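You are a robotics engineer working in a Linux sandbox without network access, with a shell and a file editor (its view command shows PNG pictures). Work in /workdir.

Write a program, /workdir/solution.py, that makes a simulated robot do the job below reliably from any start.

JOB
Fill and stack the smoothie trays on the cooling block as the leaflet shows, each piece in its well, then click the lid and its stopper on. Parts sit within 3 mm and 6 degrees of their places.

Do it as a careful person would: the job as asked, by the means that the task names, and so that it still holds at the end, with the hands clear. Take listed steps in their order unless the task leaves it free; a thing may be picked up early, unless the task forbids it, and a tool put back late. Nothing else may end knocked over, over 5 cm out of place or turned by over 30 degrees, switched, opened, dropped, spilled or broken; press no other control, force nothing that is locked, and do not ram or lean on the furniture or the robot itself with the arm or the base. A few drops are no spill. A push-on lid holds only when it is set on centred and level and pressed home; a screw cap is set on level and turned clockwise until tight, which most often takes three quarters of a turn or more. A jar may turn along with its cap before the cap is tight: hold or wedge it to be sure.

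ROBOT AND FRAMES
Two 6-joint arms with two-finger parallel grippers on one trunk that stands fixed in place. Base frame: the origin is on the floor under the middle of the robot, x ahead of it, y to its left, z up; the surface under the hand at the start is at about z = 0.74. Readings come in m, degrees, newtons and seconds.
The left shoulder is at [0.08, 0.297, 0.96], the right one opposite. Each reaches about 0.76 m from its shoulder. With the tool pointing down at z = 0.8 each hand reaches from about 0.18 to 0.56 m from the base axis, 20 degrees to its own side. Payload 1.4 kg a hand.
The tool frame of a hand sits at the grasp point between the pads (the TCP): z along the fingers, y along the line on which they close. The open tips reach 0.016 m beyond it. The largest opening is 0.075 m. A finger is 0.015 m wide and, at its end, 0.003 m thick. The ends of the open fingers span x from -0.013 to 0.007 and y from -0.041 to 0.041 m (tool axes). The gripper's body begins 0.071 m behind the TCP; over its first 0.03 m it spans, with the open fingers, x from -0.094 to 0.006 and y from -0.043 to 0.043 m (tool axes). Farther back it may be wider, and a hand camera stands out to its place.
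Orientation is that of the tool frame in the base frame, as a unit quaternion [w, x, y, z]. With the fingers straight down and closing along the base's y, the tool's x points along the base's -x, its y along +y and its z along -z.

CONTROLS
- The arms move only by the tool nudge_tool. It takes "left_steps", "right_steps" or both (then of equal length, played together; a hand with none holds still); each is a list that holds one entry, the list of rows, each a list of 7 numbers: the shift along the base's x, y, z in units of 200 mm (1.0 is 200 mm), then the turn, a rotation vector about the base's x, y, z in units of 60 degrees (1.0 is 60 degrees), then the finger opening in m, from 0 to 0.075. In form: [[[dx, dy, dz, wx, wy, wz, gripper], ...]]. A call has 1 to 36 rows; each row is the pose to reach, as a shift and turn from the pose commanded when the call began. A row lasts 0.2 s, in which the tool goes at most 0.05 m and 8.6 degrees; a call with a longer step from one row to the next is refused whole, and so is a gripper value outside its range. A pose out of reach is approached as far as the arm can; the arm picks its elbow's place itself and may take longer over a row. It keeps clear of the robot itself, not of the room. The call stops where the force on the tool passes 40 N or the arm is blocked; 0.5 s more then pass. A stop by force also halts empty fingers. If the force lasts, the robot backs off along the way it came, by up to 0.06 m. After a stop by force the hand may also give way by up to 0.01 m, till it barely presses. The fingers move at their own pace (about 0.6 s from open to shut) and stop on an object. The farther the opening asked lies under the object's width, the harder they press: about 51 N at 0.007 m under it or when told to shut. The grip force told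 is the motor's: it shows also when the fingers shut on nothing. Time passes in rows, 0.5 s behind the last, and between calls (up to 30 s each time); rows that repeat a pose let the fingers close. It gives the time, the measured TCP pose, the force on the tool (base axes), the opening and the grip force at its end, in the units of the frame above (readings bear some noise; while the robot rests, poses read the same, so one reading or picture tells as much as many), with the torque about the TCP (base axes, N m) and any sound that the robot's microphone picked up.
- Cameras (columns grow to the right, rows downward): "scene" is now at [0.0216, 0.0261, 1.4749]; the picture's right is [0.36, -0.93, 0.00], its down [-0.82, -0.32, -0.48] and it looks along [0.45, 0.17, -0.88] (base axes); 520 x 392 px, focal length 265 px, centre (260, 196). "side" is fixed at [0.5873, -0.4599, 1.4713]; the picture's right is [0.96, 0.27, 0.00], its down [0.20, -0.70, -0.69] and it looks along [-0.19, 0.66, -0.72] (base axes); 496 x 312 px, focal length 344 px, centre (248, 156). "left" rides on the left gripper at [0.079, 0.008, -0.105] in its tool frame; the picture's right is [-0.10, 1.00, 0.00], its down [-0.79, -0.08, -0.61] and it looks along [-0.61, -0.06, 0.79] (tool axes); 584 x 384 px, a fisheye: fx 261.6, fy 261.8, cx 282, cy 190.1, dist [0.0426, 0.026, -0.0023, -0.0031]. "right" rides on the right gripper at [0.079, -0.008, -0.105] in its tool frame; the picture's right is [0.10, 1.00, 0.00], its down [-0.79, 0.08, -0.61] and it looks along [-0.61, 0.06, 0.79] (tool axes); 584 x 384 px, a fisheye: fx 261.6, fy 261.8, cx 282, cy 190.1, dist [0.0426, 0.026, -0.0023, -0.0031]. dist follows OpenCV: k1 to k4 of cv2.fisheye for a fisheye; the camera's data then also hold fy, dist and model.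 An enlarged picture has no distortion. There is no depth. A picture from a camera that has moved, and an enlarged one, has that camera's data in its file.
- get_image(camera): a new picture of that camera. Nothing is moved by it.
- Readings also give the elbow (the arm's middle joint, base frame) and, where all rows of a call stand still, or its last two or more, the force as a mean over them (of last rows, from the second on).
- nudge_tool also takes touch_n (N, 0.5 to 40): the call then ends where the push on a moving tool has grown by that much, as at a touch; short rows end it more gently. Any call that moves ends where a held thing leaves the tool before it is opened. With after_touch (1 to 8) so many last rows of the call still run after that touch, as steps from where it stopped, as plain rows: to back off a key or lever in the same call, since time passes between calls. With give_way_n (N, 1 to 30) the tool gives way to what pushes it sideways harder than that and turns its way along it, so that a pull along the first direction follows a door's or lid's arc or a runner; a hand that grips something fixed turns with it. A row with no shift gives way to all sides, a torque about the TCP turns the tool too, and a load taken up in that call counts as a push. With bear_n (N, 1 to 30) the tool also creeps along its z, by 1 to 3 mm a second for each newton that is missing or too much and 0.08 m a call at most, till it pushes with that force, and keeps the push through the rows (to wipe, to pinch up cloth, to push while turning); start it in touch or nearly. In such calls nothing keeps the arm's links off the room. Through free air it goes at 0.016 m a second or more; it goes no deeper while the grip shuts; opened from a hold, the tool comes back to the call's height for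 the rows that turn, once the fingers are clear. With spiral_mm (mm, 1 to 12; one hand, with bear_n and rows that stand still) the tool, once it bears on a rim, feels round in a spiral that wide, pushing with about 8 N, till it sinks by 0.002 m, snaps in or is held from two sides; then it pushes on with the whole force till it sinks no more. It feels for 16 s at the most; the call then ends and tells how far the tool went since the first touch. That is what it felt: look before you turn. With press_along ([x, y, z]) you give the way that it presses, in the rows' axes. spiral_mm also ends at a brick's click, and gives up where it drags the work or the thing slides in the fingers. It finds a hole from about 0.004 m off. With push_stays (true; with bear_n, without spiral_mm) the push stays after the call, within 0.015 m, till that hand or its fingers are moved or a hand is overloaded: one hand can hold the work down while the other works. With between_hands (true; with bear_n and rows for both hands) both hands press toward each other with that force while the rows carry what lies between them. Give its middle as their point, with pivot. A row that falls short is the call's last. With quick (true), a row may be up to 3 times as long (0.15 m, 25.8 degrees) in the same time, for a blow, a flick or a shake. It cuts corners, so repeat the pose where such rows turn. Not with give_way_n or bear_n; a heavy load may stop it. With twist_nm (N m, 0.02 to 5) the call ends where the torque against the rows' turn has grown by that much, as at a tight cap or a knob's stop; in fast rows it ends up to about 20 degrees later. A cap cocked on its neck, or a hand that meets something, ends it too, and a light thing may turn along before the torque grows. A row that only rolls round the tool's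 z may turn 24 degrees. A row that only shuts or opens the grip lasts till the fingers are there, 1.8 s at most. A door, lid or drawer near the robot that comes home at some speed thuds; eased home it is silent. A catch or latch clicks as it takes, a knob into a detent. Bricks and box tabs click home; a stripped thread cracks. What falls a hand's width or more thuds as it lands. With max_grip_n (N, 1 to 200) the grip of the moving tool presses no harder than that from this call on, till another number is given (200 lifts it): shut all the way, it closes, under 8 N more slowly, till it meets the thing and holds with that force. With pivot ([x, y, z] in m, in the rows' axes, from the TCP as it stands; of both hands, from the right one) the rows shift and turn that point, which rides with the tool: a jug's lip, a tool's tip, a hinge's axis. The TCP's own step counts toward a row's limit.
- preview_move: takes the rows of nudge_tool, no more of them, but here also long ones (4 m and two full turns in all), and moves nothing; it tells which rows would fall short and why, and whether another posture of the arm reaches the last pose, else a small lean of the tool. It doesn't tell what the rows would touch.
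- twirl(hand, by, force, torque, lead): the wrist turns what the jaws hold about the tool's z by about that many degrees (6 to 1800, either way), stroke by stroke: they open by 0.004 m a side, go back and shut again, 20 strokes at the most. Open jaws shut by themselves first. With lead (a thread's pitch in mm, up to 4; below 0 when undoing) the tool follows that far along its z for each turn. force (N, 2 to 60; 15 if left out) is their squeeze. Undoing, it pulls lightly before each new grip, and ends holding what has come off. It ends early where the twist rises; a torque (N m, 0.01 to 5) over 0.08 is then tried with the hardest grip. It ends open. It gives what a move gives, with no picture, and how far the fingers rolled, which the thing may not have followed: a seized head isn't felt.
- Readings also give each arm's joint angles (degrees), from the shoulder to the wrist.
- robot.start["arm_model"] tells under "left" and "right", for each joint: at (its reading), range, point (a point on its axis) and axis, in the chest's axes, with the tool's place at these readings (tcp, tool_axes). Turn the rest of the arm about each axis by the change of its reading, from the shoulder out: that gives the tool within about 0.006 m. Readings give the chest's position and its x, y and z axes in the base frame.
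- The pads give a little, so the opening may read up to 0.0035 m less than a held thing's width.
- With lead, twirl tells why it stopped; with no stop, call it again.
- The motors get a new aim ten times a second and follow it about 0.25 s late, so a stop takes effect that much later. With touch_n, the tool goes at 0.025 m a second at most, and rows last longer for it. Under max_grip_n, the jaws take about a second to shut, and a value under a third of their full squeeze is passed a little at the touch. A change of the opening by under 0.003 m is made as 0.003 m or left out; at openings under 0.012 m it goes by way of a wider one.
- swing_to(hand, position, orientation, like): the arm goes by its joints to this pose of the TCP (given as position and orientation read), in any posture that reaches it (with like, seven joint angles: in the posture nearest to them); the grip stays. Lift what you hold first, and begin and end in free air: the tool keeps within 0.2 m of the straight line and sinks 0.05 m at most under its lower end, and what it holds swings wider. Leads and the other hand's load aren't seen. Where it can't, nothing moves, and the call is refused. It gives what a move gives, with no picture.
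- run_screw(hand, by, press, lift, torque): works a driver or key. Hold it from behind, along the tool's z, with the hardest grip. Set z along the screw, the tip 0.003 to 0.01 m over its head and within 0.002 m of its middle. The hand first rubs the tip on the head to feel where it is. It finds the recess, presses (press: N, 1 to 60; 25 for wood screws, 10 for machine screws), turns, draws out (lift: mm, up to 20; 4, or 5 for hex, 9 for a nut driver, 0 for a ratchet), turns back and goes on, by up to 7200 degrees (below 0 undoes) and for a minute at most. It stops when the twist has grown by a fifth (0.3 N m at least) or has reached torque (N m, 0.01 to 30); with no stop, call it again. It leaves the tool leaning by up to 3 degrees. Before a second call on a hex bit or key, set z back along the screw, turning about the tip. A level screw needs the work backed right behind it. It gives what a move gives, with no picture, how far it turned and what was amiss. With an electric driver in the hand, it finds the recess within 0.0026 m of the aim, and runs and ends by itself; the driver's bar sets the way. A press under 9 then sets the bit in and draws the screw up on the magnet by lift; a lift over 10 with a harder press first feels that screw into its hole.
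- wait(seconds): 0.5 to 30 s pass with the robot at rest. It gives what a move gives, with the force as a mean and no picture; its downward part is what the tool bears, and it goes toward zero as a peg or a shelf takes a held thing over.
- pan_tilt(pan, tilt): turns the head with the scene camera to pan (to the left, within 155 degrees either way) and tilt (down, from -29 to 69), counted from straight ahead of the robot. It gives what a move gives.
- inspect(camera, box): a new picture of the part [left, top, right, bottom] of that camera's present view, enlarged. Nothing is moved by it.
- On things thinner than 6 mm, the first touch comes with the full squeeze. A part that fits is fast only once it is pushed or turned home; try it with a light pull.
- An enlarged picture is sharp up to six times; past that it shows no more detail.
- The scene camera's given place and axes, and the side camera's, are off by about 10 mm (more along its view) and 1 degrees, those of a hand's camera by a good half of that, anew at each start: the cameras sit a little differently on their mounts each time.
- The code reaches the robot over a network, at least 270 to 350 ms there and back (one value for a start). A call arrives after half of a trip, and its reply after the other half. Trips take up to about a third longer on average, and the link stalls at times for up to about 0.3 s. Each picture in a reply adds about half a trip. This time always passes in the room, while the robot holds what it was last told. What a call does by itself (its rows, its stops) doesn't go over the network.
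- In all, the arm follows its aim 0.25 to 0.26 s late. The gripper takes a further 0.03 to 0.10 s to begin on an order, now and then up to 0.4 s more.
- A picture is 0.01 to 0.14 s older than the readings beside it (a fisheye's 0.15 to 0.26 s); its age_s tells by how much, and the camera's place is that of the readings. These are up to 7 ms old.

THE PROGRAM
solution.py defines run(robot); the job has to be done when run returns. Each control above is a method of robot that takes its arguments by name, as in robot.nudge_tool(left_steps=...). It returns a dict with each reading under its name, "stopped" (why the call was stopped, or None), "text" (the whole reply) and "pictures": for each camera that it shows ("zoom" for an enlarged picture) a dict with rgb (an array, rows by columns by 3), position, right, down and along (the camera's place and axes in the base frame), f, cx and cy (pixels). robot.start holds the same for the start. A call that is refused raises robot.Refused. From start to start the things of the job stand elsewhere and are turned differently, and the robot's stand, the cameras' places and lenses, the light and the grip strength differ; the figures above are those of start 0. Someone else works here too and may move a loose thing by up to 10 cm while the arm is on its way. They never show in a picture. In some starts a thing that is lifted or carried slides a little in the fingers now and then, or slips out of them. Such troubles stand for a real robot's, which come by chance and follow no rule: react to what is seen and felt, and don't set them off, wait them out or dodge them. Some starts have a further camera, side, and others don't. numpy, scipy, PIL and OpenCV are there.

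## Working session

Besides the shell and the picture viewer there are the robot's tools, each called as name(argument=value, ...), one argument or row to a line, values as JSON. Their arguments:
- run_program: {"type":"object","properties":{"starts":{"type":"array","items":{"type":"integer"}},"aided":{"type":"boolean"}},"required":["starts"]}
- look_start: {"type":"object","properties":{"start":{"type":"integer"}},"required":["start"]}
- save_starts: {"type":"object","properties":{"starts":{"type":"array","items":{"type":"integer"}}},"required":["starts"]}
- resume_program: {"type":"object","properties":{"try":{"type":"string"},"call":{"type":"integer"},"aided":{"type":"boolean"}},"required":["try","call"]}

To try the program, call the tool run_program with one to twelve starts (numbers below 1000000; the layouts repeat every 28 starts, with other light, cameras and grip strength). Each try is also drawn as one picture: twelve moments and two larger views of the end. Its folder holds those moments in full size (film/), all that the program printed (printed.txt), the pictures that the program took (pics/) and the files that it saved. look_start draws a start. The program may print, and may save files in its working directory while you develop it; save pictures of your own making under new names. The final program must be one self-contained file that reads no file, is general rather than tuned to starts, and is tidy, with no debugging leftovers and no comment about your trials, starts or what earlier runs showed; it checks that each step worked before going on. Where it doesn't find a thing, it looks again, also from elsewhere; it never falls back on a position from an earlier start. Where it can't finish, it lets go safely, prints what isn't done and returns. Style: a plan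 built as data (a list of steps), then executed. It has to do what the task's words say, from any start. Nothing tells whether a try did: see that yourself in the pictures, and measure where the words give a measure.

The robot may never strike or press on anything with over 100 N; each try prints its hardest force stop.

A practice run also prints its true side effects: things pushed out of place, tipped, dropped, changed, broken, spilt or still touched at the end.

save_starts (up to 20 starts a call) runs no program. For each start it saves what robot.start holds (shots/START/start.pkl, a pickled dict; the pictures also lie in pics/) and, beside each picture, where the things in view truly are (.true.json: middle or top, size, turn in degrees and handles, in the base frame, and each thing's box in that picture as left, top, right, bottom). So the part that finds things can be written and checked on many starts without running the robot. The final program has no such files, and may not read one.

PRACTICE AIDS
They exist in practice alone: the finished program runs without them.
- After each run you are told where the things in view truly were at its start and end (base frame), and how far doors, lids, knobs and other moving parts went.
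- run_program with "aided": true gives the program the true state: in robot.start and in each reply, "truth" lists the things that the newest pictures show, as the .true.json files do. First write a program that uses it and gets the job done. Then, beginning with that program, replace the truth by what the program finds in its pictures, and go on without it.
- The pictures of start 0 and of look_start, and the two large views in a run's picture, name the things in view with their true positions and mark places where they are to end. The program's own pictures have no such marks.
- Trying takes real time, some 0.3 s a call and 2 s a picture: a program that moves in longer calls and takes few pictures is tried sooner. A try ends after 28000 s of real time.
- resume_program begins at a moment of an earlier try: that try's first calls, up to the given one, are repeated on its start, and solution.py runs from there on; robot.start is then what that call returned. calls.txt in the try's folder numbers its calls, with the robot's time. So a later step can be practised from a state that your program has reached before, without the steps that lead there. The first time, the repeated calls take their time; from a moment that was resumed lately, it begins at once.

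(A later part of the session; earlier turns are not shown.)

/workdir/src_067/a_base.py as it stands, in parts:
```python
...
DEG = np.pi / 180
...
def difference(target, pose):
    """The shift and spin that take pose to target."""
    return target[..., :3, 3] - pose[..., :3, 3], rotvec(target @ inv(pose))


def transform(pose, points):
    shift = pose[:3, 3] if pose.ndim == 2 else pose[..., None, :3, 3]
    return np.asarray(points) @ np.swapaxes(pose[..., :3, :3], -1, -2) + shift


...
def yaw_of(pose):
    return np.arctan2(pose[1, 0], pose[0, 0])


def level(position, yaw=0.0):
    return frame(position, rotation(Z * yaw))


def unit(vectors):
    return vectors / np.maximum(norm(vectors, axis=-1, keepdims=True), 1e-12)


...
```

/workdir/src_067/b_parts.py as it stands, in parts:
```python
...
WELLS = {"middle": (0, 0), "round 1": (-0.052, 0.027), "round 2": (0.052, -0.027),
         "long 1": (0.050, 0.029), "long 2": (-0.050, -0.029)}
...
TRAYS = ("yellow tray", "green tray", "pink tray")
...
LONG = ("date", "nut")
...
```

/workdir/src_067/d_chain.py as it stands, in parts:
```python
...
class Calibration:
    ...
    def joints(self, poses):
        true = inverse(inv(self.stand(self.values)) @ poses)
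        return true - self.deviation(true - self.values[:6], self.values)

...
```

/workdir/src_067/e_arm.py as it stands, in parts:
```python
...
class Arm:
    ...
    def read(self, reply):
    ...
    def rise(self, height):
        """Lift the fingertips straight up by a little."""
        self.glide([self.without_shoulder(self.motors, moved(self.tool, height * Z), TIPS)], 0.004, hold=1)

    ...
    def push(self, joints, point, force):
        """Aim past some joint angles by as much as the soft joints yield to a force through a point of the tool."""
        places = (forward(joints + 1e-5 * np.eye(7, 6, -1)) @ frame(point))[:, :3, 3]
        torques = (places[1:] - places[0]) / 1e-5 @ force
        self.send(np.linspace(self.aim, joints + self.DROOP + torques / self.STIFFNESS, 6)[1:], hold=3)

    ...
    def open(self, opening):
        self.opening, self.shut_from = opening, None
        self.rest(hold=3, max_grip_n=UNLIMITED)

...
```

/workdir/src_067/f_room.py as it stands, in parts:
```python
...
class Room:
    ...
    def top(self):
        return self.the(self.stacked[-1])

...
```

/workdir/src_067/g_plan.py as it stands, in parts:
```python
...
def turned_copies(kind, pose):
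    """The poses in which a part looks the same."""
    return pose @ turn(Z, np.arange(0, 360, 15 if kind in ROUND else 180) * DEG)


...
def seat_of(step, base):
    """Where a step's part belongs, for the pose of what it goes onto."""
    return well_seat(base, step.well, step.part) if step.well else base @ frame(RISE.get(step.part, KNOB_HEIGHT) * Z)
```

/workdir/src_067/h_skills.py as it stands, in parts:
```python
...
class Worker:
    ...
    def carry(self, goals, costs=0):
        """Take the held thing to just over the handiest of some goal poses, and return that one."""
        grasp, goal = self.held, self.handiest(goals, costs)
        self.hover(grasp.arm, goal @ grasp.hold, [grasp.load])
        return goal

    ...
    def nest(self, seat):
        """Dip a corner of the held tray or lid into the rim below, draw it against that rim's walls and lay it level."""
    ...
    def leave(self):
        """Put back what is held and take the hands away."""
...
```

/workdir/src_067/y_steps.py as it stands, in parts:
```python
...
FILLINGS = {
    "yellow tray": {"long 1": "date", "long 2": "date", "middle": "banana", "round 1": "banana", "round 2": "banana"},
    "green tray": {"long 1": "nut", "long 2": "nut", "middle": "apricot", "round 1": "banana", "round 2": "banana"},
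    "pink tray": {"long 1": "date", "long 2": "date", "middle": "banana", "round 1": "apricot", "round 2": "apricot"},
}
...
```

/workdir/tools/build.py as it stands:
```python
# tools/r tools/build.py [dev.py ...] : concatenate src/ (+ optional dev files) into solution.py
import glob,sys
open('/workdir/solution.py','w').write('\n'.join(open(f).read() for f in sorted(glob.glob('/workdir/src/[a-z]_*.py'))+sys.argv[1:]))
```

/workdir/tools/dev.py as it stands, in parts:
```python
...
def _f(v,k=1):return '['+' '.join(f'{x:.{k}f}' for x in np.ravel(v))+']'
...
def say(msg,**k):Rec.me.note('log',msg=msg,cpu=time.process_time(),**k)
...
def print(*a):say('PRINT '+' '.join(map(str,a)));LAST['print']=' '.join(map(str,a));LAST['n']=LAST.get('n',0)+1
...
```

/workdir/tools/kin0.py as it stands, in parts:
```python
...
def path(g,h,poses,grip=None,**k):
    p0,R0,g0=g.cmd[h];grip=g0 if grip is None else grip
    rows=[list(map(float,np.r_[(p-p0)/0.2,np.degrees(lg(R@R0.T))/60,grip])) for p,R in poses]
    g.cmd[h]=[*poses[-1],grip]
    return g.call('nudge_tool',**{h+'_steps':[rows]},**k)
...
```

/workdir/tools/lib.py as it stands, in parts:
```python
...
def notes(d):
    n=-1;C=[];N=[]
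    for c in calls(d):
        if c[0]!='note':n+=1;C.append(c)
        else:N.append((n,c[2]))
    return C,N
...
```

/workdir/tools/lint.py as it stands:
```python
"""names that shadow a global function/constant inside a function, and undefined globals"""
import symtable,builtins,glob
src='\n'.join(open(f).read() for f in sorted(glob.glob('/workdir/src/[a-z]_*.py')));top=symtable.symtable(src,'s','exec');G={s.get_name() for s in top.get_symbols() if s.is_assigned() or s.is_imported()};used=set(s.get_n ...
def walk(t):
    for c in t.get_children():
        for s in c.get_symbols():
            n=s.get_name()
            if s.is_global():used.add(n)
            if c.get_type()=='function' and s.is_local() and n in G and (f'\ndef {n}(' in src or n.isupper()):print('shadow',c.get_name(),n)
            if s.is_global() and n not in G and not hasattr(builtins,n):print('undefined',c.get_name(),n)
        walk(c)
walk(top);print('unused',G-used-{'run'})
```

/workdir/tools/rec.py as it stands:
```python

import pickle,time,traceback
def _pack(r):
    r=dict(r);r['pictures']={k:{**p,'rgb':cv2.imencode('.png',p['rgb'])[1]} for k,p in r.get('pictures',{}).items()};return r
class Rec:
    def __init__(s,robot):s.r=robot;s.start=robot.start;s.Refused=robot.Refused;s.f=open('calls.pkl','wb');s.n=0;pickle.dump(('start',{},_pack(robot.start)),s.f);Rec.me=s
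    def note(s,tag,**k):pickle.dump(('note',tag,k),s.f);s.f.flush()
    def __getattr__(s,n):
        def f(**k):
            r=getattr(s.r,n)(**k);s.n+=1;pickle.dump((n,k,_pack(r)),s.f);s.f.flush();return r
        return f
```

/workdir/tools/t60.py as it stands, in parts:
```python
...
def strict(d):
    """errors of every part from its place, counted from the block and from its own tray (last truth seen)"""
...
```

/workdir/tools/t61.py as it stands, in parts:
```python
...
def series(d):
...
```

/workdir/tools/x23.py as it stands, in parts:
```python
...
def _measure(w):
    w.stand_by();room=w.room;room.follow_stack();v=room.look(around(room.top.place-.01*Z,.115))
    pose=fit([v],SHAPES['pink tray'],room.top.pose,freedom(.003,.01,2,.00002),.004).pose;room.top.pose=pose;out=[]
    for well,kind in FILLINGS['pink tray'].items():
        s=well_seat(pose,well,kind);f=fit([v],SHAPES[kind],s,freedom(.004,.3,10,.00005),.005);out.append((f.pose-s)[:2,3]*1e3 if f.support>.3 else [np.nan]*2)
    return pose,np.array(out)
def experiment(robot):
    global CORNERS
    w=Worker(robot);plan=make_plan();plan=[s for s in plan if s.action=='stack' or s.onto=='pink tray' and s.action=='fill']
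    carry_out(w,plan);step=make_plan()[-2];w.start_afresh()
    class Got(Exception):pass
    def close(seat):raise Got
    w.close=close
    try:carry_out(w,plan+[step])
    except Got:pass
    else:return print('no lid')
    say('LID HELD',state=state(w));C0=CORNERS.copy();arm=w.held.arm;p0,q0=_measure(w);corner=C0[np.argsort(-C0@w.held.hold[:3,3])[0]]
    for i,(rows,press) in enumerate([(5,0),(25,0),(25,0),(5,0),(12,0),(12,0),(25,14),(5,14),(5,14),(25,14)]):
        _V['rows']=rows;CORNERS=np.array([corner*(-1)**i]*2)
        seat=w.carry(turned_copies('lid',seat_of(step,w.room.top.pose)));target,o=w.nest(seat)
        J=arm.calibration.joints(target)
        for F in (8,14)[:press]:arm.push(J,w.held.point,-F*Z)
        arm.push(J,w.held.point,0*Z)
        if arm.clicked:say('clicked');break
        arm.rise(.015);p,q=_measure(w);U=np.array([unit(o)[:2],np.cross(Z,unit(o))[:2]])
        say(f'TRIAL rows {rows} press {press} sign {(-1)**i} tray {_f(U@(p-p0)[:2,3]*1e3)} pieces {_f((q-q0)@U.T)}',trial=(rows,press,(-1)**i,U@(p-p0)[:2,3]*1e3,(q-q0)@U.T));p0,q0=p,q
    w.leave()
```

```bash
cd /workdir; python3 - <<'E'
s=open('tools/x23.py').read()
a=s.index("    for i,(rows,press)")
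s=s[:a]+'''    for i,(sign,press,wait) in enumerate([(1,0,0),(1,0,20),(1,0,0),(1,14,0),(1,14,20),(1,0,20),(1,14,0),(1,14,20),(1,0,0)]):
        CORNERS=np.array([corner*sign]*2)
        seat=w.carry(turned_copies('lid',seat_of(step,w.room.top.pose)));target,o=w.nest(seat)
        J=arm.calibration.joints(target)
        for F in (14,)[:press]:arm.push(J,w.held.point,-F*Z)
        if wait:robot.wait(seconds=wait)
        arm.push(J,w.held.point,0*Z)
        if arm.clicked:say('clicked');break
        arm.rise(.015);p,q=_measure(w);U=np.array([unit(o)[:2],np.cross(Z,unit(o))[:2]])
        say(f'TRIAL wait {wait} press {press} tray {_f(U@(p-p0)[:2,3]*1e3)} pieces {_f((q-q0)@U.T)}',trial=(wait,press,sign,U@(p-p0)[:2,3]*1e3,(q-q0)@U.T));p0,q0=p,q
    w.leave()
'''
open('tools/x24.py','w').write(s)
E
tools/r tools/lint.py; tools/r tools/build.py tools/rec.py tools/dev.py tools/x24.py
```

```text
undefined top self
unused {'SIDE'}
```

run_program(
  starts=[550,478,484,404],
  aided=true,
)

```text
start 550: the program ran to its end; ended at 1353 s after 638 calls; force stops 0; side effects: none; picture: runs/069_start550/film.png
truly, at the start (base frame, m): cooling block middle [0.396, 0.142, 0.755], turned -162.0 degrees; yellow freezer tray middle [0.621, 0.515, 0.766], turned 77.0 degrees; banana round middle [0.447, -0.215, 0.76], turned 49.0 degrees; banana round middle [0.379, -0.129, 0.76], turned 13.0 degrees; banana round middle [0.382, -0.072, 0.76], turned 11.0 degrees; large date middle [0.44, -0.14, 0.758], turned 67.0 degrees; large date middle [0.435, -0.073, 0.758], turned 0.0 degrees; green freezer tray middle [0.49, 0.332, 0.768], turned 0.0 degrees; banana round middle [0.382, -0.018, 0.76], turned 11.0 degrees; dried apricot middle [0.327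, -0.131, 0.758], turned -10.0 degrees; banana round middle [0.326, -0.24, 0.76], turned -16.0 degrees; brazil nut middle [0.606, -0.271, 0.758], turned 15.0 degrees; brazil nut middle [0.508, -0.24, 0.758], turned -102.0 degrees; pink freezer tray middle [0.365, 0.52, 0.768], turned -90.0 degrees; dried apricot middle [0.275, -0.06, 0.753], turned 73.0 degrees; banana round middle [0.275, -0.177, 0.755], turned -6.0 degrees
truly, at the end (base frame, m): cooling block middle [0.396, 0.142, 0.755], turned -162.0 degrees; yellow freezer tray middle [0.395, 0.141, 0.783], turned 18.0 degrees; banana round middle [0.447, -0.215, 0.76], turned 49.0 degrees; banana round middle [0.379, -0.129, 0.76], turned 13.0 degrees; banana round middle [0.382, -0.072, 0.76], turned 11.0 degrees; large date middle [0.356, 0.098, 0.842], turned 20.0 degrees; large date middle [0.435, -0.073, 0.758], turned 0.0 degrees; green freezer tray middle [0.395, 0.141, 0.814], turned 18.0 degrees; banana round middle [0.382, -0.018, 0.76], turned 11.0 degrees; dried apricot middle [0.338, 0.15, 0.842], turned 88.0 degrees; banana round middle [0.326, -0.24, 0.76], turned -16.0 degrees; brazil nut middle [0.606, -0.271, 0.758], turned 15.0 degrees; brazil nut middle [0.508, -0.24, 0.758], turned -102.0 degrees; pink freezer tray middle [0.394, 0.14, 0.845], turned -162.0 degrees; dried apricot middle [0.451, 0.129, 0.842], turned -160.0 degrees; banana round middle [0.394, 0.139, 0.844], turned 84.0 degrees
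cpu 37 prints None

start 478: the program ran to its end; ended at 1492 s after 681 calls; force stops 0; side effects: none; picture: runs/069_start478/film.png
truly, at the start (base frame, m): cooling block middle [0.48, 0.179, 0.755], turned -89.0 degrees; yellow freezer tray middle [0.575, 0.57, 0.768], turned -90.0 degrees; banana round middle [0.432, -0.136, 0.76], turned 10.0 degrees; banana round middle [0.429, -0.078, 0.76], turned 13.0 degrees; banana round middle [0.432, -0.021, 0.76], turned 11.0 degrees; large date middle [0.325, -0.136, 0.748], turned -89.0 degrees; large date middle [0.483, -0.126, 0.758], turned 104.0 degrees; green freezer tray middle [0.393, 0.363, 0.768], turned -8.0 degrees; banana round middle [0.324, 0.071, 0.75], turned -22.0 degrees; dried apricot middle [0.377, -0.08, 0.758], turned -10.0 degrees; banana round middle [0.343, -0.207, 0.76], turned 114.0 degrees; brazil nut middle [0.485, -0.189, 0.758], turned -1.0 degrees; brazil nut middle [0.603, -0.209, 0.758], turned 152.0 degrees; pink freezer tray middle [0.415, 0.57, 0.768], turned -90.0 degrees; dried apricot middle [0.323, -0.003, 0.752], turned 67.0 degrees; banana round middle [0.426, 0.043, 0.76], turned 2.0 degrees
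truly, at the end (base frame, m): cooling block middle [0.479, 0.179, 0.755], turned -89.0 degrees; yellow freezer tray middle [0.479, 0.179, 0.783], turned -90.0 degrees; banana round middle [0.432, -0.136, 0.76], turned 10.0 degrees; banana round middle [0.429, -0.078, 0.76], turned 13.0 degrees; banana round middle [0.432, -0.021, 0.76], turned 11.0 degrees; large date middle [0.502, 0.132, 0.842], turned 90.0 degrees; large date middle [0.447, 0.23, 0.842], turned 91.0 degrees; green freezer tray middle [0.478, 0.18, 0.814], turned -90.0 degrees; banana round middle [0.474, 0.181, 0.844], turned 59.0 degrees; dried apricot middle [0.501, 0.233, 0.842], turned 45.0 degrees; banana round middle [0.343, -0.207, 0.76], turned 114.0 degrees; brazil nut middle [0.485, -0.189, 0.758], turned -1.0 degrees; brazil nut middle [0.603, -0.209, 0.758], turned 152.0 degrees; pink freezer tray middle [0.477, 0.181, 0.845], turned -90.0 degrees; dried apricot middle [0.322, -0.003, 0.752], turned 67.0 degrees; banana round middle [0.426, 0.043, 0.76], turned 2.0 degrees
cpu 37 prints 1 banana in the pink tray (middle): the banana is no longer where it was

start 484: the program ran to its end; ended at 1353 s after 672 calls; force stops 0; side effects: none; picture: runs/069_start484/film.png
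truly, at the start (base frame, m): cooling block middle [0.425, 0.282, 0.755], turned 100.0 degrees; yellow freezer tray middle [0.475, 0.67, 0.768], turned -90.0 degrees; banana round middle [0.332, -0.036, 0.76], turned 10.0 degrees; banana round middle [0.329, 0.022, 0.76], turned 13.0 degrees; banana round middle [0.332, 0.079, 0.76], turned 11.0 degrees; large date middle [0.384, 0.02, 0.758], turned -8.0 degrees; large date middle [0.385, 0.077, 0.758], turned 0.0 degrees; green freezer tray middle [0.332, 0.494, 0.768], turned 0.0 degrees; banana round middle [0.332, 0.132, 0.76], turned 11.0 degrees; dried apricot middle [0.277, 0.019, 0.758], turned -10.0 degrees; banana round middle [0.438, -0.083, 0.76], turned 79.0 degrees; brazil nut middle [0.385, -0.09, 0.758], turned -1.0 degrees; brazil nut middle [0.386, -0.038, 0.758], turned 1.0 degrees; pink freezer tray middle [0.297, 0.706, 0.768], turned -72.0 degrees; dried apricot middle [0.225, 0.063, 0.753], turned 84.0 degrees; banana round middle [0.214, -0.037, 0.755], turned 39.0 degrees
truly, at the end (base frame, m): cooling block middle [0.425, 0.282, 0.755], turned 100.0 degrees; yellow freezer tray middle [0.424, 0.283, 0.783], turned -80.0 degrees; banana round middle [0.332, -0.036, 0.76], turned 10.0 degrees; banana round middle [0.421, 0.284, 0.844], turned 37.0 degrees; banana round middle [0.332, 0.079, 0.76], turned 11.0 degrees; large date middle [0.384, 0.02, 0.758], turned -8.0 degrees; large date middle [0.385, 0.329, 0.842], turned -79.0 degrees; green freezer tray middle [0.423, 0.283, 0.814], turned -80.0 degrees; banana round middle [0.332, 0.132, 0.76], turned 11.0 degrees; dried apricot middle [0.402, 0.228, 0.842], turned 52.0 degrees; banana round middle [0.438, -0.083, 0.76],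 turned 79.0 degrees; brazil nut middle [0.385, -0.09, 0.758], turned -1.0 degrees; brazil nut middle [0.386, -0.038, 0.758], turned 1.0 degrees; pink freezer tray middle [0.423, 0.284, 0.845], turned -80.0 degrees; dried apricot middle [0.44, 0.34, 0.842], turned 60.0 degrees; banana round middle [0.276, -0.046, 0.765], turned 39.0 degrees
cpu 45 prints 2 solution.py", line 1687, in travel
    arm.glide(np.vstack(path), np.r

start 404: the program ran to its end; ended at 1278 s after 612 calls; force stops 0; side effects: none; picture: runs/069_start404/film.png
truly, at the start (base frame, m): cooling block middle [0.331, 0.264, 0.755], turned 177.0 degrees; yellow freezer tray middle [0.464, 0.644, 0.768], turned -92.0 degrees; banana round middle [0.332, -0.037, 0.76], turned 10.0 degrees; banana round middle [0.272, -0.092, 0.76], turned 165.0 degrees; banana round middle [0.332, 0.078, 0.76], turned 11.0 degrees; large date middle [0.384, 0.02, 0.758], turned -8.0 degrees; large date middle [0.39, 0.086, 0.758], turned 129.0 degrees; green freezer tray middle [0.403, 0.443, 0.768], turned -9.0 degrees; banana round middle [0.332, 0.132, 0.76], turned 11.0 degrees; dried apricot middle [0.277, 0.019, 0.758], turned -10.0 degrees; banana round middle [0.221, -0.005, 0.755], turned 133.0 degrees; brazil nut middle [0.569, -0.129, 0.749], turned 56.0 degrees; brazil nut middle [0.386, -0.038, 0.758], turned 1.0 degrees; pink freezer tray middle [0.304, 0.648, 0.768], turned -92.0 degrees; dried apricot middle [0.274, 0.076, 0.758], turned -18.0 degrees; banana round middle [0.276, -0.034, 0.76], turned -11.0 degrees
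truly, at the end (base frame, m): cooling block middle [0.331, 0.264, 0.755], turned 177.0 degrees; yellow freezer tray middle [0.332, 0.263, 0.783], turned 177.0 degrees; banana round middle [0.332, -0.037, 0.76], turned 10.0 degrees; banana round middle [0.332, 0.263, 0.844], turned -158.0 degrees; banana round middle [0.332, 0.078, 0.76], turned 11.0 degrees; large date middle [0.384, 0.02, 0.758], turned -8.0 degrees; large date middle [0.387, 0.285, 0.842], turned 171.0 degrees; green freezer tray middle [0.332, 0.262, 0.814], turned -3.0 degrees; banana round middle [0.332, 0.132, 0.76], turned 11.0 degrees; dried apricot middle [0.277, 0.019, 0.758], turned -10.0 degrees; banana round middle [0.373, -0.091, 0.76], turned -141.0 degrees; brazil nut middle [0.569, -0.129, 0.749], turned 56.0 degrees; brazil nut middle [0.386, -0.038, 0.758], turned 1.0 degrees; pink freezer tray middle [0.333, 0.262, 0.845], turned 177.0 degrees; dried apricot middle [0.385, 0.23, 0.842], turned 128.0 degrees; banana round middle [0.276, -0.034, 0.76], turned -11.0 degrees
cpu 34 prints None
```

```bash
cd /workdir; tools/r <<'E'
from t19 import *
import glob
R={}
for d in sorted(glob.glob('/workdir/runs/069_*')):
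    C,N=notes(d);print(d[-8:])
    for n,k in N:
        if 'trial' in k:
            print(n,k['msg'][6:])
            rows,press,sg,tr,q=k['trial']
            R.setdefault((rows,press),[]).append((np.nanmean(norm(q,axis=1)),np.nanmax(norm(q,axis=1))))
        elif k.get('msg','').startswith(('PRINT','clicked')):print(n,k['msg'][-200:])
for k,v in sorted(R.items()):print(k,np.round(np.array(v).T,1).tolist())
E
```

```text
start404
430 wait 0 press 0 tray [2.0 1.5] pieces [1.9 -0.8 0.4 0.3 1.7 -0.9 1.7 -0.8 1.0 -0.6]
449 wait 20 press 0 tray [-0.0 0.1] pieces [1.2 1.0 1.0 0.8 1.0 0.7 0.9 0.6 -0.0 0.0]
469 wait 0 press 0 tray [0.2 0.1] pieces [0.1 -0.2 0.0 -0.0 0.0 0.0 0.3 -0.3 -0.1 -0.0]
490 wait 0 press 14 tray [-0.9 -0.7] pieces [0.1 0.2 0.1 0.2 -5.6 1.0 -3.7 -1.4 0.5 0.5]
514 wait 20 press 14 tray [0.5 0.3] pieces [0.3 -0.0 -0.0 -0.0 0.1 -0.2 -0.5 -1.4 0.0 -0.0]
537 wait 20 press 0 tray [0.3 0.7] pieces [-0.7 0.6 0.0 -0.1 0.1 -0.1 -0.1 -0.0 -0.0 -0.1]
559 wait 0 press 14 tray [0.2 -0.1] pieces [-0.9 -1.5 0.0 -0.0 0.1 -0.1 -0.0 0.0 0.0 -0.0]
583 wait 20 press 14 tray [-1.2 -0.8] pieces [1.0 1.4 0.4 0.5 0.5 0.4 1.5 1.0 0.6 0.6]
605 wait 0 press 0 tray [1.1 0.7] pieces [-1.2 -0.9 0.0 0.1 -0.1 0.3 0.2 0.4 0.1 0.0]
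start478
309 PRINT banana in the pink tray (middle): the banana is no longer where it was
489 wait 0 press 0 tray [0.8 0.5] pieces [-0.0 -0.0 0.1 0.1 0.1 0.1 0.1 0.0 0.1 0.1]
512 wait 20 press 0 tray [0.0 0.1] pieces [0.1 0.0 0.7 0.4 0.6 0.4 0.2 0.2 0.4 0.3]
534 wait 0 press 0 tray [0.0 -0.0] pieces [-0.0 0.0 -0.0 0.1 0.0 0.0 -0.0 0.0 0.0 0.2]
557 wait 0 press 14 tray [-0.0 -0.0] pieces [0.0 0.1 -0.1 -0.3 0.5 0.7 0.3 0.4 0.3 0.6]
581 wait 20 press 14 tray [-0.2 -0.1] pieces [0.4 0.4 0.8 0.2 0.8 0.4 0.1 0.2 1.5 1.4]
604 wait 20 press 0 tray [0.3 0.1] pieces [-0.0 0.0 -0.2 -0.2 0.0 -0.0 -0.0 0.0 -0.1 -0.1]
627 wait 0 press 14 tray [-0.0 -0.1] pieces [-0.1 0.1 0.2 0.2 0.0 0.0 -0.1 0.0 -0.1 0.4]
651 wait 20 press 14 tray [0.0 0.1] pieces [-0.1 -0.0 0.9 0.8 -0.1 -0.0 -0.1 -0.0 0.2 0.1]
673 wait 0 press 0 tray [-0.0 0.0] pieces [0.1 -0.0 -0.8 -0.6 0.4 0.2 0.1 0.0 0.1 0.2]
start484
428 PRINT apricot in the pink tray (round 2): the apricot can't be put down as it is held
562 wait 0 press 0 tray [3.1 1.0] pieces [0.0 0.1 -0.0 0.1 -0.0 -0.0 -0.0 -0.2 -0.0 -0.0]
580 wait 20 press 0 tray [0.7 0.1] pieces [0.6 -0.2 0.9 -0.1 1.4 1.1 3.1 0.1 1.6 0.6]
597 wait 0 press 0 tray [0.0 -0.0] pieces [0.2 -0.0 0.3 -0.0 0.1 -0.0 -0.0 -0.1 0.2 0.1]
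616 wait 0 press 14 tray [0.0 0.0] pieces [0.3 1.0 -0.1 -0.2 0.2 0.0 0.1 -0.1 0.2 0.0]
635 wait 20 press 14 tray [-0.0 -0.0] pieces [-0.2 -1.0 0.1 -0.1 0.2 0.0 -0.1 -0.0 0.1 -0.0]
653 wait 20 press 0 tray [0.1 0.1] pieces [-0.1 -0.0 0.7 0.7 0.1 0.0 0.3 0.5 0.1 0.1]
672 ere: {reply['stopped'] or 'out of reach'}")
<run_path>.Setback: the left arm did not get there: stopped in row 18 (left hand): the held thing left the tool; the commanded pose is now the measured one

start550
464 wait 0 press 0 tray [5.2 -0.2] pieces [-0.9 -0.5 -1.6 0.3 -0.1 -0.2 -1.7 0.3 -1.4 -0.1]
487 wait 20 press 0 tray [0.0 -0.1] pieces [0.0 0.0 -0.0 0.0 0.0 0.0 0.0 -0.0 -0.0 0.0]
507 wait 0 press 0 tray [0.0 -0.0] pieces [-0.0 0.0 0.0 -0.0 -0.0 0.0 -0.0 0.0 -0.1 -0.0]
528 wait 0 press 14 tray [0.0 0.0] pieces [-0.0 0.0 -0.0 0.0 -0.0 -0.0 0.0 -0.0 0.0 0.0]
550 wait 20 press 14 tray [0.2 0.0] pieces [0.6 0.1 -0.3 0.1 0.2 0.2 -0.2 0.2 0.0 0.1]
570 wait 20 press 0 tray [0.2 -0.1] pieces [1.1 0.3 0.4 0.3 1.3 0.6 1.3 0.6 1.3 0.3]
588 wait 0 press 14 tray [-0.0 -0.0] pieces [0.0 -0.0 -0.0 -0.0 -0.0 0.0 -0.1 -0.0 0.0 0.0]
611 wait 20 press 14 tray [-0.1 -0.1] pieces [-0.1 0.2 0.1 -0.0 0.1 0.1 0.1 0.1 -0.0 0.0]
631 wait 0 press 0 tray [0.0 0.0] pieces [-0.0 0.0 -0.1 0.1 -0.0 -0.0 -0.0 -0.0 -0.0 -0.0]
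(0, 0) [[1.5, 0.2, 0.5, 0.1, 0.1, 0.4, 0.1, 0.2, 1.2, 0.0, 0.0], [2.1, 0.5, 1.5, 0.1, 0.2, 1.0, 0.2, 0.3, 1.7, 0.1, 0.1]]
(0, 14) [[2.2, 0.4, 0.5, 0.2, 0.3, 0.0, 0.0], [5.7, 1.8, 0.9, 0.4, 1.0, 0.1, 0.1]]
(20, 0) [[1.0, 0.3, 0.5, 0.1, 1.6, 0.4, 0.0, 1.2], [1.6, 1.0, 0.8, 0.3, 3.1, 1.0, 0.1, 1.4]]
(20, 14) [[0.4, 1.1, 0.9, 0.3, 0.3, 0.3, 0.1], [1.5, 1.8, 2.0, 1.2, 1.0, 0.6, 0.2]]
```

```bash
cd /workdir; tools/r <<'E'
from t60 import *
from collections import defaultdict
R=defaultdict(list)
for r in ('056','057','058','065','066'):
  for p in sorted(glob.glob(f'runs/{r}_*')):
    d=os.path.basename(p)
    try:fl,rel=strict(d)
    except Exception as e:print(d,e);continue
    if len(rel)<5:continue
    for (tr,wl),v in rel.items():R[tr,FILLINGS[tr][wl]].append(v)
    for tr,v in fl.items():R[tr,'-'].append((0,norm(v[:2])))
for k,v in sorted(R.items()):
    v=np.array(v);print(k,len(v),'own med/90/max',np.percentile(v[:,0],[50,90,100]).round(1),'block',np.percentile(v[:,1],[50,90,100]).round(1))
# yaw of long pieces as the head saw them
Y=[]
for r in ('056','057','058','065','066'):
  for p in sorted(glob.glob(f'runs/{r}_*')):
    C,N=notes(os.path.basename(p));seen=set()
    for n,k in N:
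        if k.get('who')=='sits' and k['kind'] in LONG and k['sup']>.38:
            key=tuple((k['seat'][:3,3]*50).round())
            if key in seen:continue
            seen.add(key);sh,sp=difference(k['pose'],k['seat'])
            T=[t for t in (C[n][2].get('truth') or []) if norm(np.array(t['centre'])-k['pose'][:3,3])<.005]
            ty=((T[0]['yaw']-yaw_of(k['seat'])/DEG+90)%180-90,min(T[0]['tilt'],180-T[0]['tilt'])) if T else (np.nan,np.nan)
            Y.append((sp[2]/DEG,*ty))
Y=np.array(Y);print(len(Y),'head yaw pct',np.percentile(np.abs(Y[:,0]),[50,80,90,95,99]).round(1),'true',np.nanpercentile(np.abs(Y[:,1]),[50,80,90,95,99]).round(1),'diff sd',np.nanstd(Y[:,0]-Y[:,1]).round(1),'tilt',np.nanpercentile(Y[:,2],[50,90,99]))
print(Y[np.abs(Y[:,:2]).max(1)>4].round(1).tolist())
E
```

```text
('green tray', '-') 26 own med/90/max [0. 0. 0.] block [1.4 2.2 2.2]
('green tray', 'apricot') 8 own med/90/max [1.  1.4 1.4] block [1.4 2.2 2.2]
('green tray', 'banana') 46 own med/90/max [1.  2.2 3.7] block [2.4 3.5 4.6]
('green tray', 'nut') 50 own med/90/max [1.  2.  6.6] block [2.4 3.3 7.9]
('pink tray', '-') 25 own med/90/max [0. 0. 0.] block [2.2 3.2 3.6]
('pink tray', 'apricot') 39 own med/90/max [1.4 2.8 3.6] block [2.6 4.4 6. ]
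('pink tray', 'banana') 25 own med/90/max [1.  2.1 3.2] block [3.  4.5 6.3]
('pink tray', 'date') 24 own med/90/max [1.2 2.6 3.6] block [3.1 4.4 6.5]
('yellow tray', '-') 26 own med/90/max [0. 0. 0.] block [1.  1.4 1.4]
('yellow tray', 'banana') 74 own med/90/max [1.  1.6 2.4] block [1.1 2.2 2.9]
('yellow tray', 'date') 25 own med/90/max [1.1 1.7 1.8] block [1.5 2.1 2.7]
172 head yaw pct [0.7 1.9 3.2 4.4 6.5] true [0.6 1.  1.5 1.7 2.2] diff sd 1.2 tilt [0.   0.   2.07]
[]
```

```bash
cd /workdir; cat tools/t61.py; tools/r <<'E'
from t60 import *
for r in ('056','057','058','065','066'):
  for p in sorted(glob.glob(f'runs/{r}_*')):
    d=os.path.basename(p)
    fl,rel=strict(d)
    for k,v in rel.items():
        if v[0]>2.9:print(d,k,FILLINGS[k[0]][k[1]],np.round(v,1))
E
```

```text
from t19 import *
import os,pickle
def series(d):
    C,N=notes(d);S={}
    for n,c in enumerate(C):
        T=c[2].get('truth') or []
        now={t['name'].split()[0]:t for t in T if t['size'][0]>.15}
        for i,tr in enumerate(TRAYS):
            t=now.get(tr.split()[0])
            if not t or abs(t['centre'][2]-.783-.031*i)>.003 or t['centre'][1]>.33:continue
            P=level(t['centre'],t['yaw']*DEG)
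            for wl,kind in FILLINGS[tr].items():
                for p in T:
                    s=np.array([*WELLS[wl],-.001 if kind=='banana' else -.003])
                    e=np.array(p['centre'])-transform(P,s)
                    if kind in p['name'] and norm(e)<.008 and abs(e[2])<.0021:S.setdefault((tr,wl),[]).append((n,e*1e3,transform(P,s),p['tilt']))
    V=[(n,k) for n,k in N if k.get('who')=='sits']
    out=[]
    for (tr,wl),s in S.items():
        v=[(n,difference(k['pose'],k['seat'])[0]*1e3,k['ok']) for n,k in V if norm(k['seat'][:3,3]-s[-1][2])<.012]
        ok=[x for x in v if x[2]]
        if not ok:continue
        at_=lambda n:min(s,key=lambda x:abs(x[0]-n))[1]
        out.append(dict(d=d,tray=tr,well=wl,kind=FILLINGS[tr][wl],first=ok[0][1],last=ok[-1][1],n0=ok[0][0],n1=ok[-1][0],t0=at_(ok[0][0]),t1=at_(ok[-1][0]),end=s[-1][1],rej=[x[1] for x in v if not x[2]],s=s))
    return out
if __name__=='__main__':
    R=[r for a in sys.argv[1:] for p in sorted(glob.glob(f'runs/{a}_*')) for r in series(os.path.basename(p))]
    pickle.dump(R,open('/tmp/ser.pkl','wb'))
057_start473 ('pink tray', 'round 1') apricot [3.2 4.6]
057_start478 ('pink tray', 'round 1') apricot [3.6 1.5]
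057_start481 ('green tray', 'long 1') nut [3.  3.6]
057_start482 ('green tray', 'long 1') nut [6.6 7.9]
057_start484 ('pink tray', 'round 2') apricot [3.4 5.8]
058_start543 ('pink tray', 'long 1') date [3.6 6.2]
058_start550 ('green tray', 'round 2') banana [3.7 4.6]
058_start550 ('pink tray', 'middle') banana [3.2 6.3]
058_start550 ('pink tray', 'round 1') apricot [3.1 6. ]
065_start402 ('yellow tray', 'middle') banana [3.  4.1]
```

```bash
cd /workdir; tools/r <<'E'
from t61 import *
for d,tr,wl in (('057_start482','green tray','long 1'),('058_start550','green tray','round 2'),('057_start481','green tray','long 1'),('065_start402','yellow tray','middle'),('057_start478','pink tray','round 1'),('058_start543','pink tray','long 1')):
    C,N=notes(d);M=[(n,k['msg']) for n,k in N if k.get('msg','').startswith(('===','push','lowered','PRINT'))]
    for r in series(d):
        if (r['tray'],r['well'])==(tr,wl):
            print(d,tr,wl,'head',r['first'].round(1),r['last'].round(1),r['n0'],r['n1'],len(C));prev=None
            for n,e,_,t in r['s']:
                if prev is None or norm(e-prev)>1.2:
                    print('  ',n,e.round(1),t,[m for q,m in M if q>=n][:1],[m for q,m in M if q<=n and m[0]=='='][-1][4:]);prev=e
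            print('   last',r['s'][-1][0],r['s'][-1][1].round(1))
E
```

```text
057_start481 green tray long 1 head [-1.3  0.2 -0. ] [-1.2  0.2  0. ] 429 549 872
   421 [-2.  1.  0.] 0 ['=== apricot in the green tray (middle)'] nut in the green tray (long 2)
   800 [-3.  0.  0.] 0 ['push [-0.0 -0.0 -14.0] moved [2.0 1.5 -4.1 -0.1 0.2 -0.0]'] lid on the pink tray
   last 871 [-3.  0.  0.]
057_start478 pink tray round 1 head [ 1.2 -1.7 -0. ] [ 1.2 -1.8 -0. ] 946 971 1074
   926 [-1. -1.  2.] 1 ['lowered h 3.1 miss 0.7 off [-0.6 0.3 2.8 0.2 0.6 -0.2]'] apricot in the pink tray (round 2)
   938 [ 1. -1.  0.] 0 ['=== lid on the pink tray'] apricot in the pink tray (round 2)
   998 [ 2. -3.  0.] 0 ['push [-1.0 1.0 -6.0] moved [-1.1 1.3 -2.7 0.7 1.1 0.2]'] lid on the pink tray
   last 1073 [ 2. -3.  0.]
058_start543 pink tray long 1 head [-1.4  1.   0. ] [-1.5  1.   0. ] 961 1122 1234
   953 [-1.5  0.8  0. ] 0 ['=== banana in the pink tray (middle)'] date in the pink tray (long 2)
   1157 [-3.5  0.8  0. ] 0 ['push [0.0 0.0 0.0] moved [6.4 -1.7 4.1 -0.3 -1.3 -0.0]'] lid on the pink tray
   last 1233 [-3.5  0.8  0. ]
```

```bash
cd /workdir; tools/r <<'E'
from t19 import *
for d,tr,wl in (('057_start482','green tray','long 1'),('058_start550','green tray','round 2'),('065_start402','yellow tray','middle')):
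    C,N=notes(d);M=[(n,k['msg']) for n,k in N if k.get('msg','').startswith(('===','push','lowered','PRINT'))];kind=FILLINGS[tr][wl];prev=None;print(d,len(C))
    for n,c in enumerate(C):
        T=c[2].get('truth') or []
        t=[t for t in T if t['name'].startswith(tr.split()[0])]
        if not t or t[0]['centre'][1]>.33 or abs(t[0]['centre'][2]-.783-.031*TRAYS.index(tr))>.004:continue
        P=level(t[0]['centre'],t[0]['yaw']*DEG)
        for p in T:
            e=(transform(inv(P),p['centre'])-[*WELLS[wl],-.001 if kind=='banana' else -.003])*1e3
            if kind in p['name'] and norm(e)<12:
                last=n
                if prev is None or norm(e-prev)>1.2:print('  ',n,e.round(1),p['tilt'],[m[:60] for q,m in M if q>=n][:1],[m for q,m in M if q<=n and m[0]=='='][-1][4:]);prev=e
    print('  last',last)
E
```

```text
057_start482 798
   371 [-2.6  2.   7. ] 2 ['lowered h 7.0 miss 1.6 off [-0.8 1.2 5.8 0.1 0.4 -0.1]'] nut in the green tray (long 1)
   374 [-0.6  1.6  3. ] 1 ['lowered h 2.5 miss 0.6 off [-0.5 -0.1 2.6 -0.1 0.1 -0.5]'] nut in the green tray (long 1)
   375 [-0.9 -0.3  3. ] 1 ['lowered h 2.5 miss 0.6 off [-0.5 -0.1 2.6 -0.1 0.1 -0.5]'] nut in the green tray (long 1)
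   379 [-0.8  0.7  0. ] 0 ['=== nut in the green tray (long 1)'] nut in the green tray (long 1)
   444 [ 0.1 -0.5  0. ] 1 ['lowered h 3.7 miss 6.4 off [1.7 -2.5 13.1 -2.3 -5.8 0.1]'] nut in the green tray (long 1)
   447 [-1.3  3.8  2. ] 8 ['lowered h 3.7 miss 4.3 off [0.4 -0.1 10.9 -2.3 -6.1 0.4]'] nut in the green tray (long 1)
   448 [-2.3  3.9  0. ] 2 ['lowered h 3.7 miss 4.3 off [0.4 -0.1 10.9 -2.3 -6.1 0.4]'] nut in the green tray (long 1)
   450 [-1.4  2.8  0. ] 0 ['lowered h 3.7 miss 4.3 off [0.4 -0.1 10.9 -2.3 -6.1 0.4]'] nut in the green tray (long 1)
   452 [-0.6  1.6  0. ] 1 ['lowered h 3.7 miss 4.3 off [0.4 -0.1 10.9 -2.3 -6.1 0.4]'] nut in the green tray (long 1)
   462 [0.2 0.5 0. ] 4 ['lowered h 7.0 miss 3.3 off [-0.3 -2.0 11.4 -0.3 0.2 -0.5]'] nut in the green tray (long 1)
   472 [-3.8  2.5  0. ] 0 ['lowered h 4.3 miss 4.9 off [3.0 -0.5 10.6 -1.7 -4.5 -0.0]'] nut in the green tray (long 1)
   476 [-5.   1.7  0. ] 1 ['lowered h 4.3 miss 4.9 off [3.0 -0.5 10.6 -1.7 -4.5 -0.0]'] nut in the green tray (long 1)
   493 [-6.2  0.8  0. ] 3 ['lowered h 4.5 miss 3.6 off [0.3 -0.9 10.3 -0.9 -1.8 0.1]'] nut in the green tray (long 1)
   504 [-4.2  0.5  0. ] 1 ['=== nut in the green tray (long 1)'] nut in the green tray (long 1)
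   550 [-3.4 -0.7  0. ] 1 ['lowered h 3.7 miss 6.5 off [2.4 -1.1 13.5 -2.1 -5.3 0.3]'] nut in the green tray (long 1)
   553 [-2.   1.1  2. ] 8 ['lowered h 3.7 miss 5.8 off [2.3 -1.3 12.2 -2.9 -7.5 0.3]'] nut in the green tray (long 1)
   554 [-2.2  0.1  1. ] 4 ['lowered h 3.7 miss 5.8 off [2.3 -1.3 12.2 -2.9 -7.5 0.3]'] nut in the green tray (long 1)
   555 [-1.4 -1.   0. ] 2 ['lowered h 3.7 miss 5.8 off [2.3 -1.3 12.2 -2.9 -7.5 0.3]'] nut in the green tray (long 1)
   558 [-0.6 -2.2  0. ] 1 ['lowered h 3.7 miss 5.8 off [2.3 -1.3 12.2 -2.9 -7.5 0.3]'] nut in the green tray (long 1)
   568 [ 0.2 -3.3  0. ] 1 ['lowered h 7.0 miss 4.3 off [-0.8 -2.0 13.2 -0.4 -0.1 -0.3]'] nut in the green tray (long 1)
   574 [ 2.2 -3.7  0. ] 0 ['lowered h 3.7 miss 5.0 off [-0.1 -1.0 11.9 -2.5 -6.5 0.0]'] nut in the green tray (long 1)
   578 [ 4.9 -2.3  0. ] 2 ['lowered h 4.3 miss 6.0 off [-4.3 0.0 11.5 -1.7 -3.7 0.2]'] nut in the green tray (long 1)
   586 [ 4.  -1.1  0. ] 0 ['=== nut in the green tray (long 1)'] nut in the green tray (long 1)
   598 [ 2.9 -1.9  0. ] 1 ['lowered h 4.6 miss 4.5 off [-1.6 -0.5 11.7 -1.3 -2.7 -0.0]'] nut in the green tray (long 1)
   652 [ 0.9 -1.6  0. ] 1 ['lowered h 3.8 miss 6.2 off [-1.8 0.2 13.8 -1.7 -5.0 0.5]'] nut in the green tray (long 1)
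   654 [-0.2 -2.5  0. ] 1 ['lowered h 3.8 miss 6.2 off [-1.8 0.2 13.8 -1.7 -5.0 0.5]'] nut in the green tray (long 1)
   658 [ 4.5 -4.2  0. ] 1 ['lowered h 4.2 miss 7.3 off [-5.2 -0.1 13.0 -1.3 -3.2 0.8]'] nut in the green tray (long 1)
   715 [ 3.7 -3.1  0. ] 0 ['lowered h 4.0 miss 6.4 off [2.6 1.4 13.4 -2.6 -7.1 -0.1]'] nut in the green tray (long 1)
   719 [ 4.5 -4.2  0. ] 0 ['lowered h 4.0 miss 6.4 off [2.6 1.4 13.4 -2.6 -7.1 -0.1]'] nut in the green tray (long 1)
   762 [ 5.5 -4.4  1. ] 3 ['lowered h 7.0 miss 5.0 off [1.3 -0.8 14.9 -0.6 -0.8 0.2]'] nut in the green tray (long 1)
   780 [ 5.7 -3.4  0. ] 1 ['=== nut in the green tray (long 1)'] nut in the green tray (long 1)
  last 797
058_start550 1175
   704 [-1.2 -1.1  6. ] 2 ['lowered h 7.0 miss 1.1 off [0.3 -1.0 6.6 -0.0 0.0 -0.1]'] banana in the green tray (round 2)
   707 [ 0.1 -0.4  2. ] 2 ['lowered h 2.5 miss 0.8 off [-0.1 0.4 1.5 -0.2 -0.3 0.2]'] banana in the green tray (round 2)
   710 [ 0.1 -0.4 -0. ] 0 ['=== pink tray on the green tray'] banana in the green tray (round 2)
   846 [-0.4  0.8 -0. ] 0 ['=== banana in the pink tray (middle)'] date in the pink tray (long 2)
   1101 [ 0.5  3.6 -0. ] 0 ['push [-1.3 0.7 -6.0] moved [0.5 -0.6 -3.4 0.5 1.0 0.0]'] lid on the pink tray
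  last 1174
065_start402 694
   171 [ 0. -0.  6.] 1 ['lowered h 7.0 miss 0.2 off [0.1 -0.2 6.7 0.4 1.1 -0.1]'] banana in the yellow tray (middle)
   174 [-2.  -0.2  4. ] 1 ['lowered h 2.9 miss 0.3 off [-0.1 0.1 2.5 0.2 0.3 0.1]'] banana in the yellow tray (middle)
   175 [ 0.1 -1.   2. ] 1 ['lowered h 2.9 miss 0.3 off [-0.1 0.1 2.5 0.2 0.3 0.1]'] banana in the yellow tray (middle)
   178 [ 1.   0.1 -0. ] 0 ['=== green tray on the yellow tray'] banana in the yellow tray (middle)
   313 [ 0.8  2.1 -0. ] 0 ["PRINT KNOCK green tray askew False stacked ['block', 'yellow"] nut in the green tray (long 1)
   614 [-0.4  3.  -0. ] 0 ['push [-1.1 -0.8 -6.0] moved [-4.4 -3.0 -3.5 -1.9 2.0 -0.4]'] lid on the pink tray
  last 693
```

```bash
cd /workdir; tools/r <<'E'
from t19 import *
import os,re
for r in ('057','058','065','066'):
  for p in sorted(glob.glob(f'runs/{r}_*')):
    d=os.path.basename(p);C,N=notes(d);held=None;out=[];prev=None
    for n,k in N:
        if 'state' in k:held=k['state']['held']
        if held and held[1]=='lid' and k.get('msg','').startswith('push'):
            T=C[n][2].get('truth') or [];side=held[0]
            tr=[t for t in T if 'tray' in t['name']]
            P={i:np.array(t['centre'])*1e3 for i,t in enumerate(T) if t['size'][0]<.05 and t['centre'][2]>.775}
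            pk=[np.array(t['centre'])*1e3 for t in tr if 'pink' in t['name']]
            mv=max([norm(P[i]-prev[0][i]-(pk[0]-prev[1][0])) for i in P if i in prev[0] and P[i][2]>835],default=0) if prev and pk and prev[1] else 0
            prev=(P,pk);F=np.array(C[n][2][side+'_contact_force'])
            out.append(f"[{''.join(str(int(t['tilt'])) for t in tr)} F{norm(F[:2]):.0f},{F[2]:.0f} m{mv:.0f}]")
    if out:print(d[4:],*out[:7])
E
```

```text
start473 [000 F2,0 m0] [000 F3,5 m1] [000 F2,5 m0] [000 F2,11 m1] [000 F1,-2 m0]
start474 [000 F1,0 m0] [000 F3,7 m2] [000 F2,8 m1] [000 F1,13 m1] [000 F2,17 m0] [000 F1,0 m0]
start475 [000 F1,1 m0] [000 F3,4 m1] [000 F2,4 m1] [000 F2,10 m1] [000 F3,-2 m0]
start476 [000 F1,-1 m0] [000 F4,7 m1] [000 F3,9 m0] [000 F2,14 m0] [000 F1,17 m1] [000 F2,22 m0] [000 F2,1 m0]
start477 [000 F1,-1 m0] [000 F2,2 m1] [000 F1,4 m0] [000 F2,10 m0] [000 F1,16 m0] [000 F1,22 m0] [000 F3,-1 m0]
start478 [000 F3,0 m0] [000 F1,3 m2] [000 F1,4 m0] [000 F2,10 m0] [000 F3,16 m0] [000 F3,-2 m1]
start479 [000 F1,0 m0] [000 F4,5 m1] [000 F4,6 m0] [000 F3,11 m0] [000 F1,18 m1] [000 F2,22 m1] [000 F2,-2 m1]
start480 [000 F2,1 m0] [000 F3,2 m1] [000 F3,6 m1] [000 F2,11 m0] [000 F1,18 m0] [000 F2,23 m0] [000 F3,-1 m0]
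start481 [000 F2,0 m0] [000 F0,4 m1] [000 F1,5 m0] [000 F2,11 m2] [000 F1,-1 m1]
start483 [000 F3,-1 m0] [000 F2,2 m1] [000 F1,5 m1] [000 F0,10 m0] [000 F1,16 m0] [000 F2,-1 m1]
start484 [000 F2,1 m0] [000 F2,4 m1] [000 F2,6 m0] [000 F2,10 m1] [000 F1,16 m0] [000 F2,22 m0] [000 F2,0 m0]
start482 [000 F3,1 m0] [000 F2,3 m1] [000 F4,4 m0] [000 F3,10 m0] [000 F2,17 m0] [000 F3,23 m0] [000 F2,-2 m0]
start541 [000 F1,-0 m0] [000 F3,3 m1] [000 F4,5 m0] [000 F4,11 m0] [000 F3,18 m0] [000 F1,-2 m1]
start542 [000 F3,1 m0] [000 F1,5 m2] [000 F2,7 m0] [000 F1,12 m0] [000 F1,19 m1] [000 F1,23 m1] [000 F2,-3 m1]
start543 [000 F4,1 m0] [000 F1,4 m1] [000 F3,5 m1] [000 F3,11 m1] [000 F2,18 m0] [000 F2,24 m1] [000 F2,-0 m1]
start544 [000 F2,-1 m0] [000 F2,6 m2] [000 F2,7 m1] [000 F3,13 m0] [000 F1,17 m1] [000 F1,20 m1] [000 F0,0 m0]
start545 [000 F1,0 m0] [000 F4,3 m1] [000 F3,5 m0] [000 F3,10 m1] [000 F4,17 m0] [000 F4,-2 m1]
start546 [000 F5,2 m0] [000 F4,2 m1] [000 F3,5 m0] [000 F2,12 m1] [000 F1,-2 m1]
start547 [000 F1,-1 m0] [000 F2,3 m0] [000 F2,6 m0] [000 F2,13 m1] [000 F1,18 m0] [000 F1,24 m0] [000 F0,28 m1]
start548 [000 F1,0 m0] [000 F2,3 m1] [000 F2,4 m0] [000 F3,10 m0] [000 F1,18 m0] [000 F2,23 m1] [000 F3,27 m0]
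start549 [000 F4,1 m0] [000 F2,3 m1] [000 F4,5 m0] [000 F2,11 m0] [000 F2,18 m0] [000 F2,23 m0] [000 F2,-0 m1]
start550 [000 F2,-0 m0] [000 F0,4 m4] [000 F2,6 m1] [000 F1,12 m1] [000 F0,17 m0] [000 F1,22 m0] [000 F1,1 m1]
start551 [000 F2,-0 m0] [000 F2,4 m1] [000 F0,4 m0] [000 F1,10 m0] [000 F0,16 m0] [000 F1,-0 m0]
start14009 [000 F2,0 m0] [000 F3,4 m1] [000 F3,7 m0] [000 F2,12 m0] [000 F3,19 m0] [000 F2,-1 m1]
start2801 [000 F2,-1 m0] [000 F3,2 m1] [000 F3,4 m0] [000 F2,10 m0] [000 F1,16 m0] [000 F1,21 m0] [000 F1,-1 m0]
start402 [000 F1,1 m0] [000 F1,4 m0] [000 F3,6 m0] [000 F3,12 m0] [000 F2,19 m0] [000 F2,23 m0] [000 F2,-3 m1]
```

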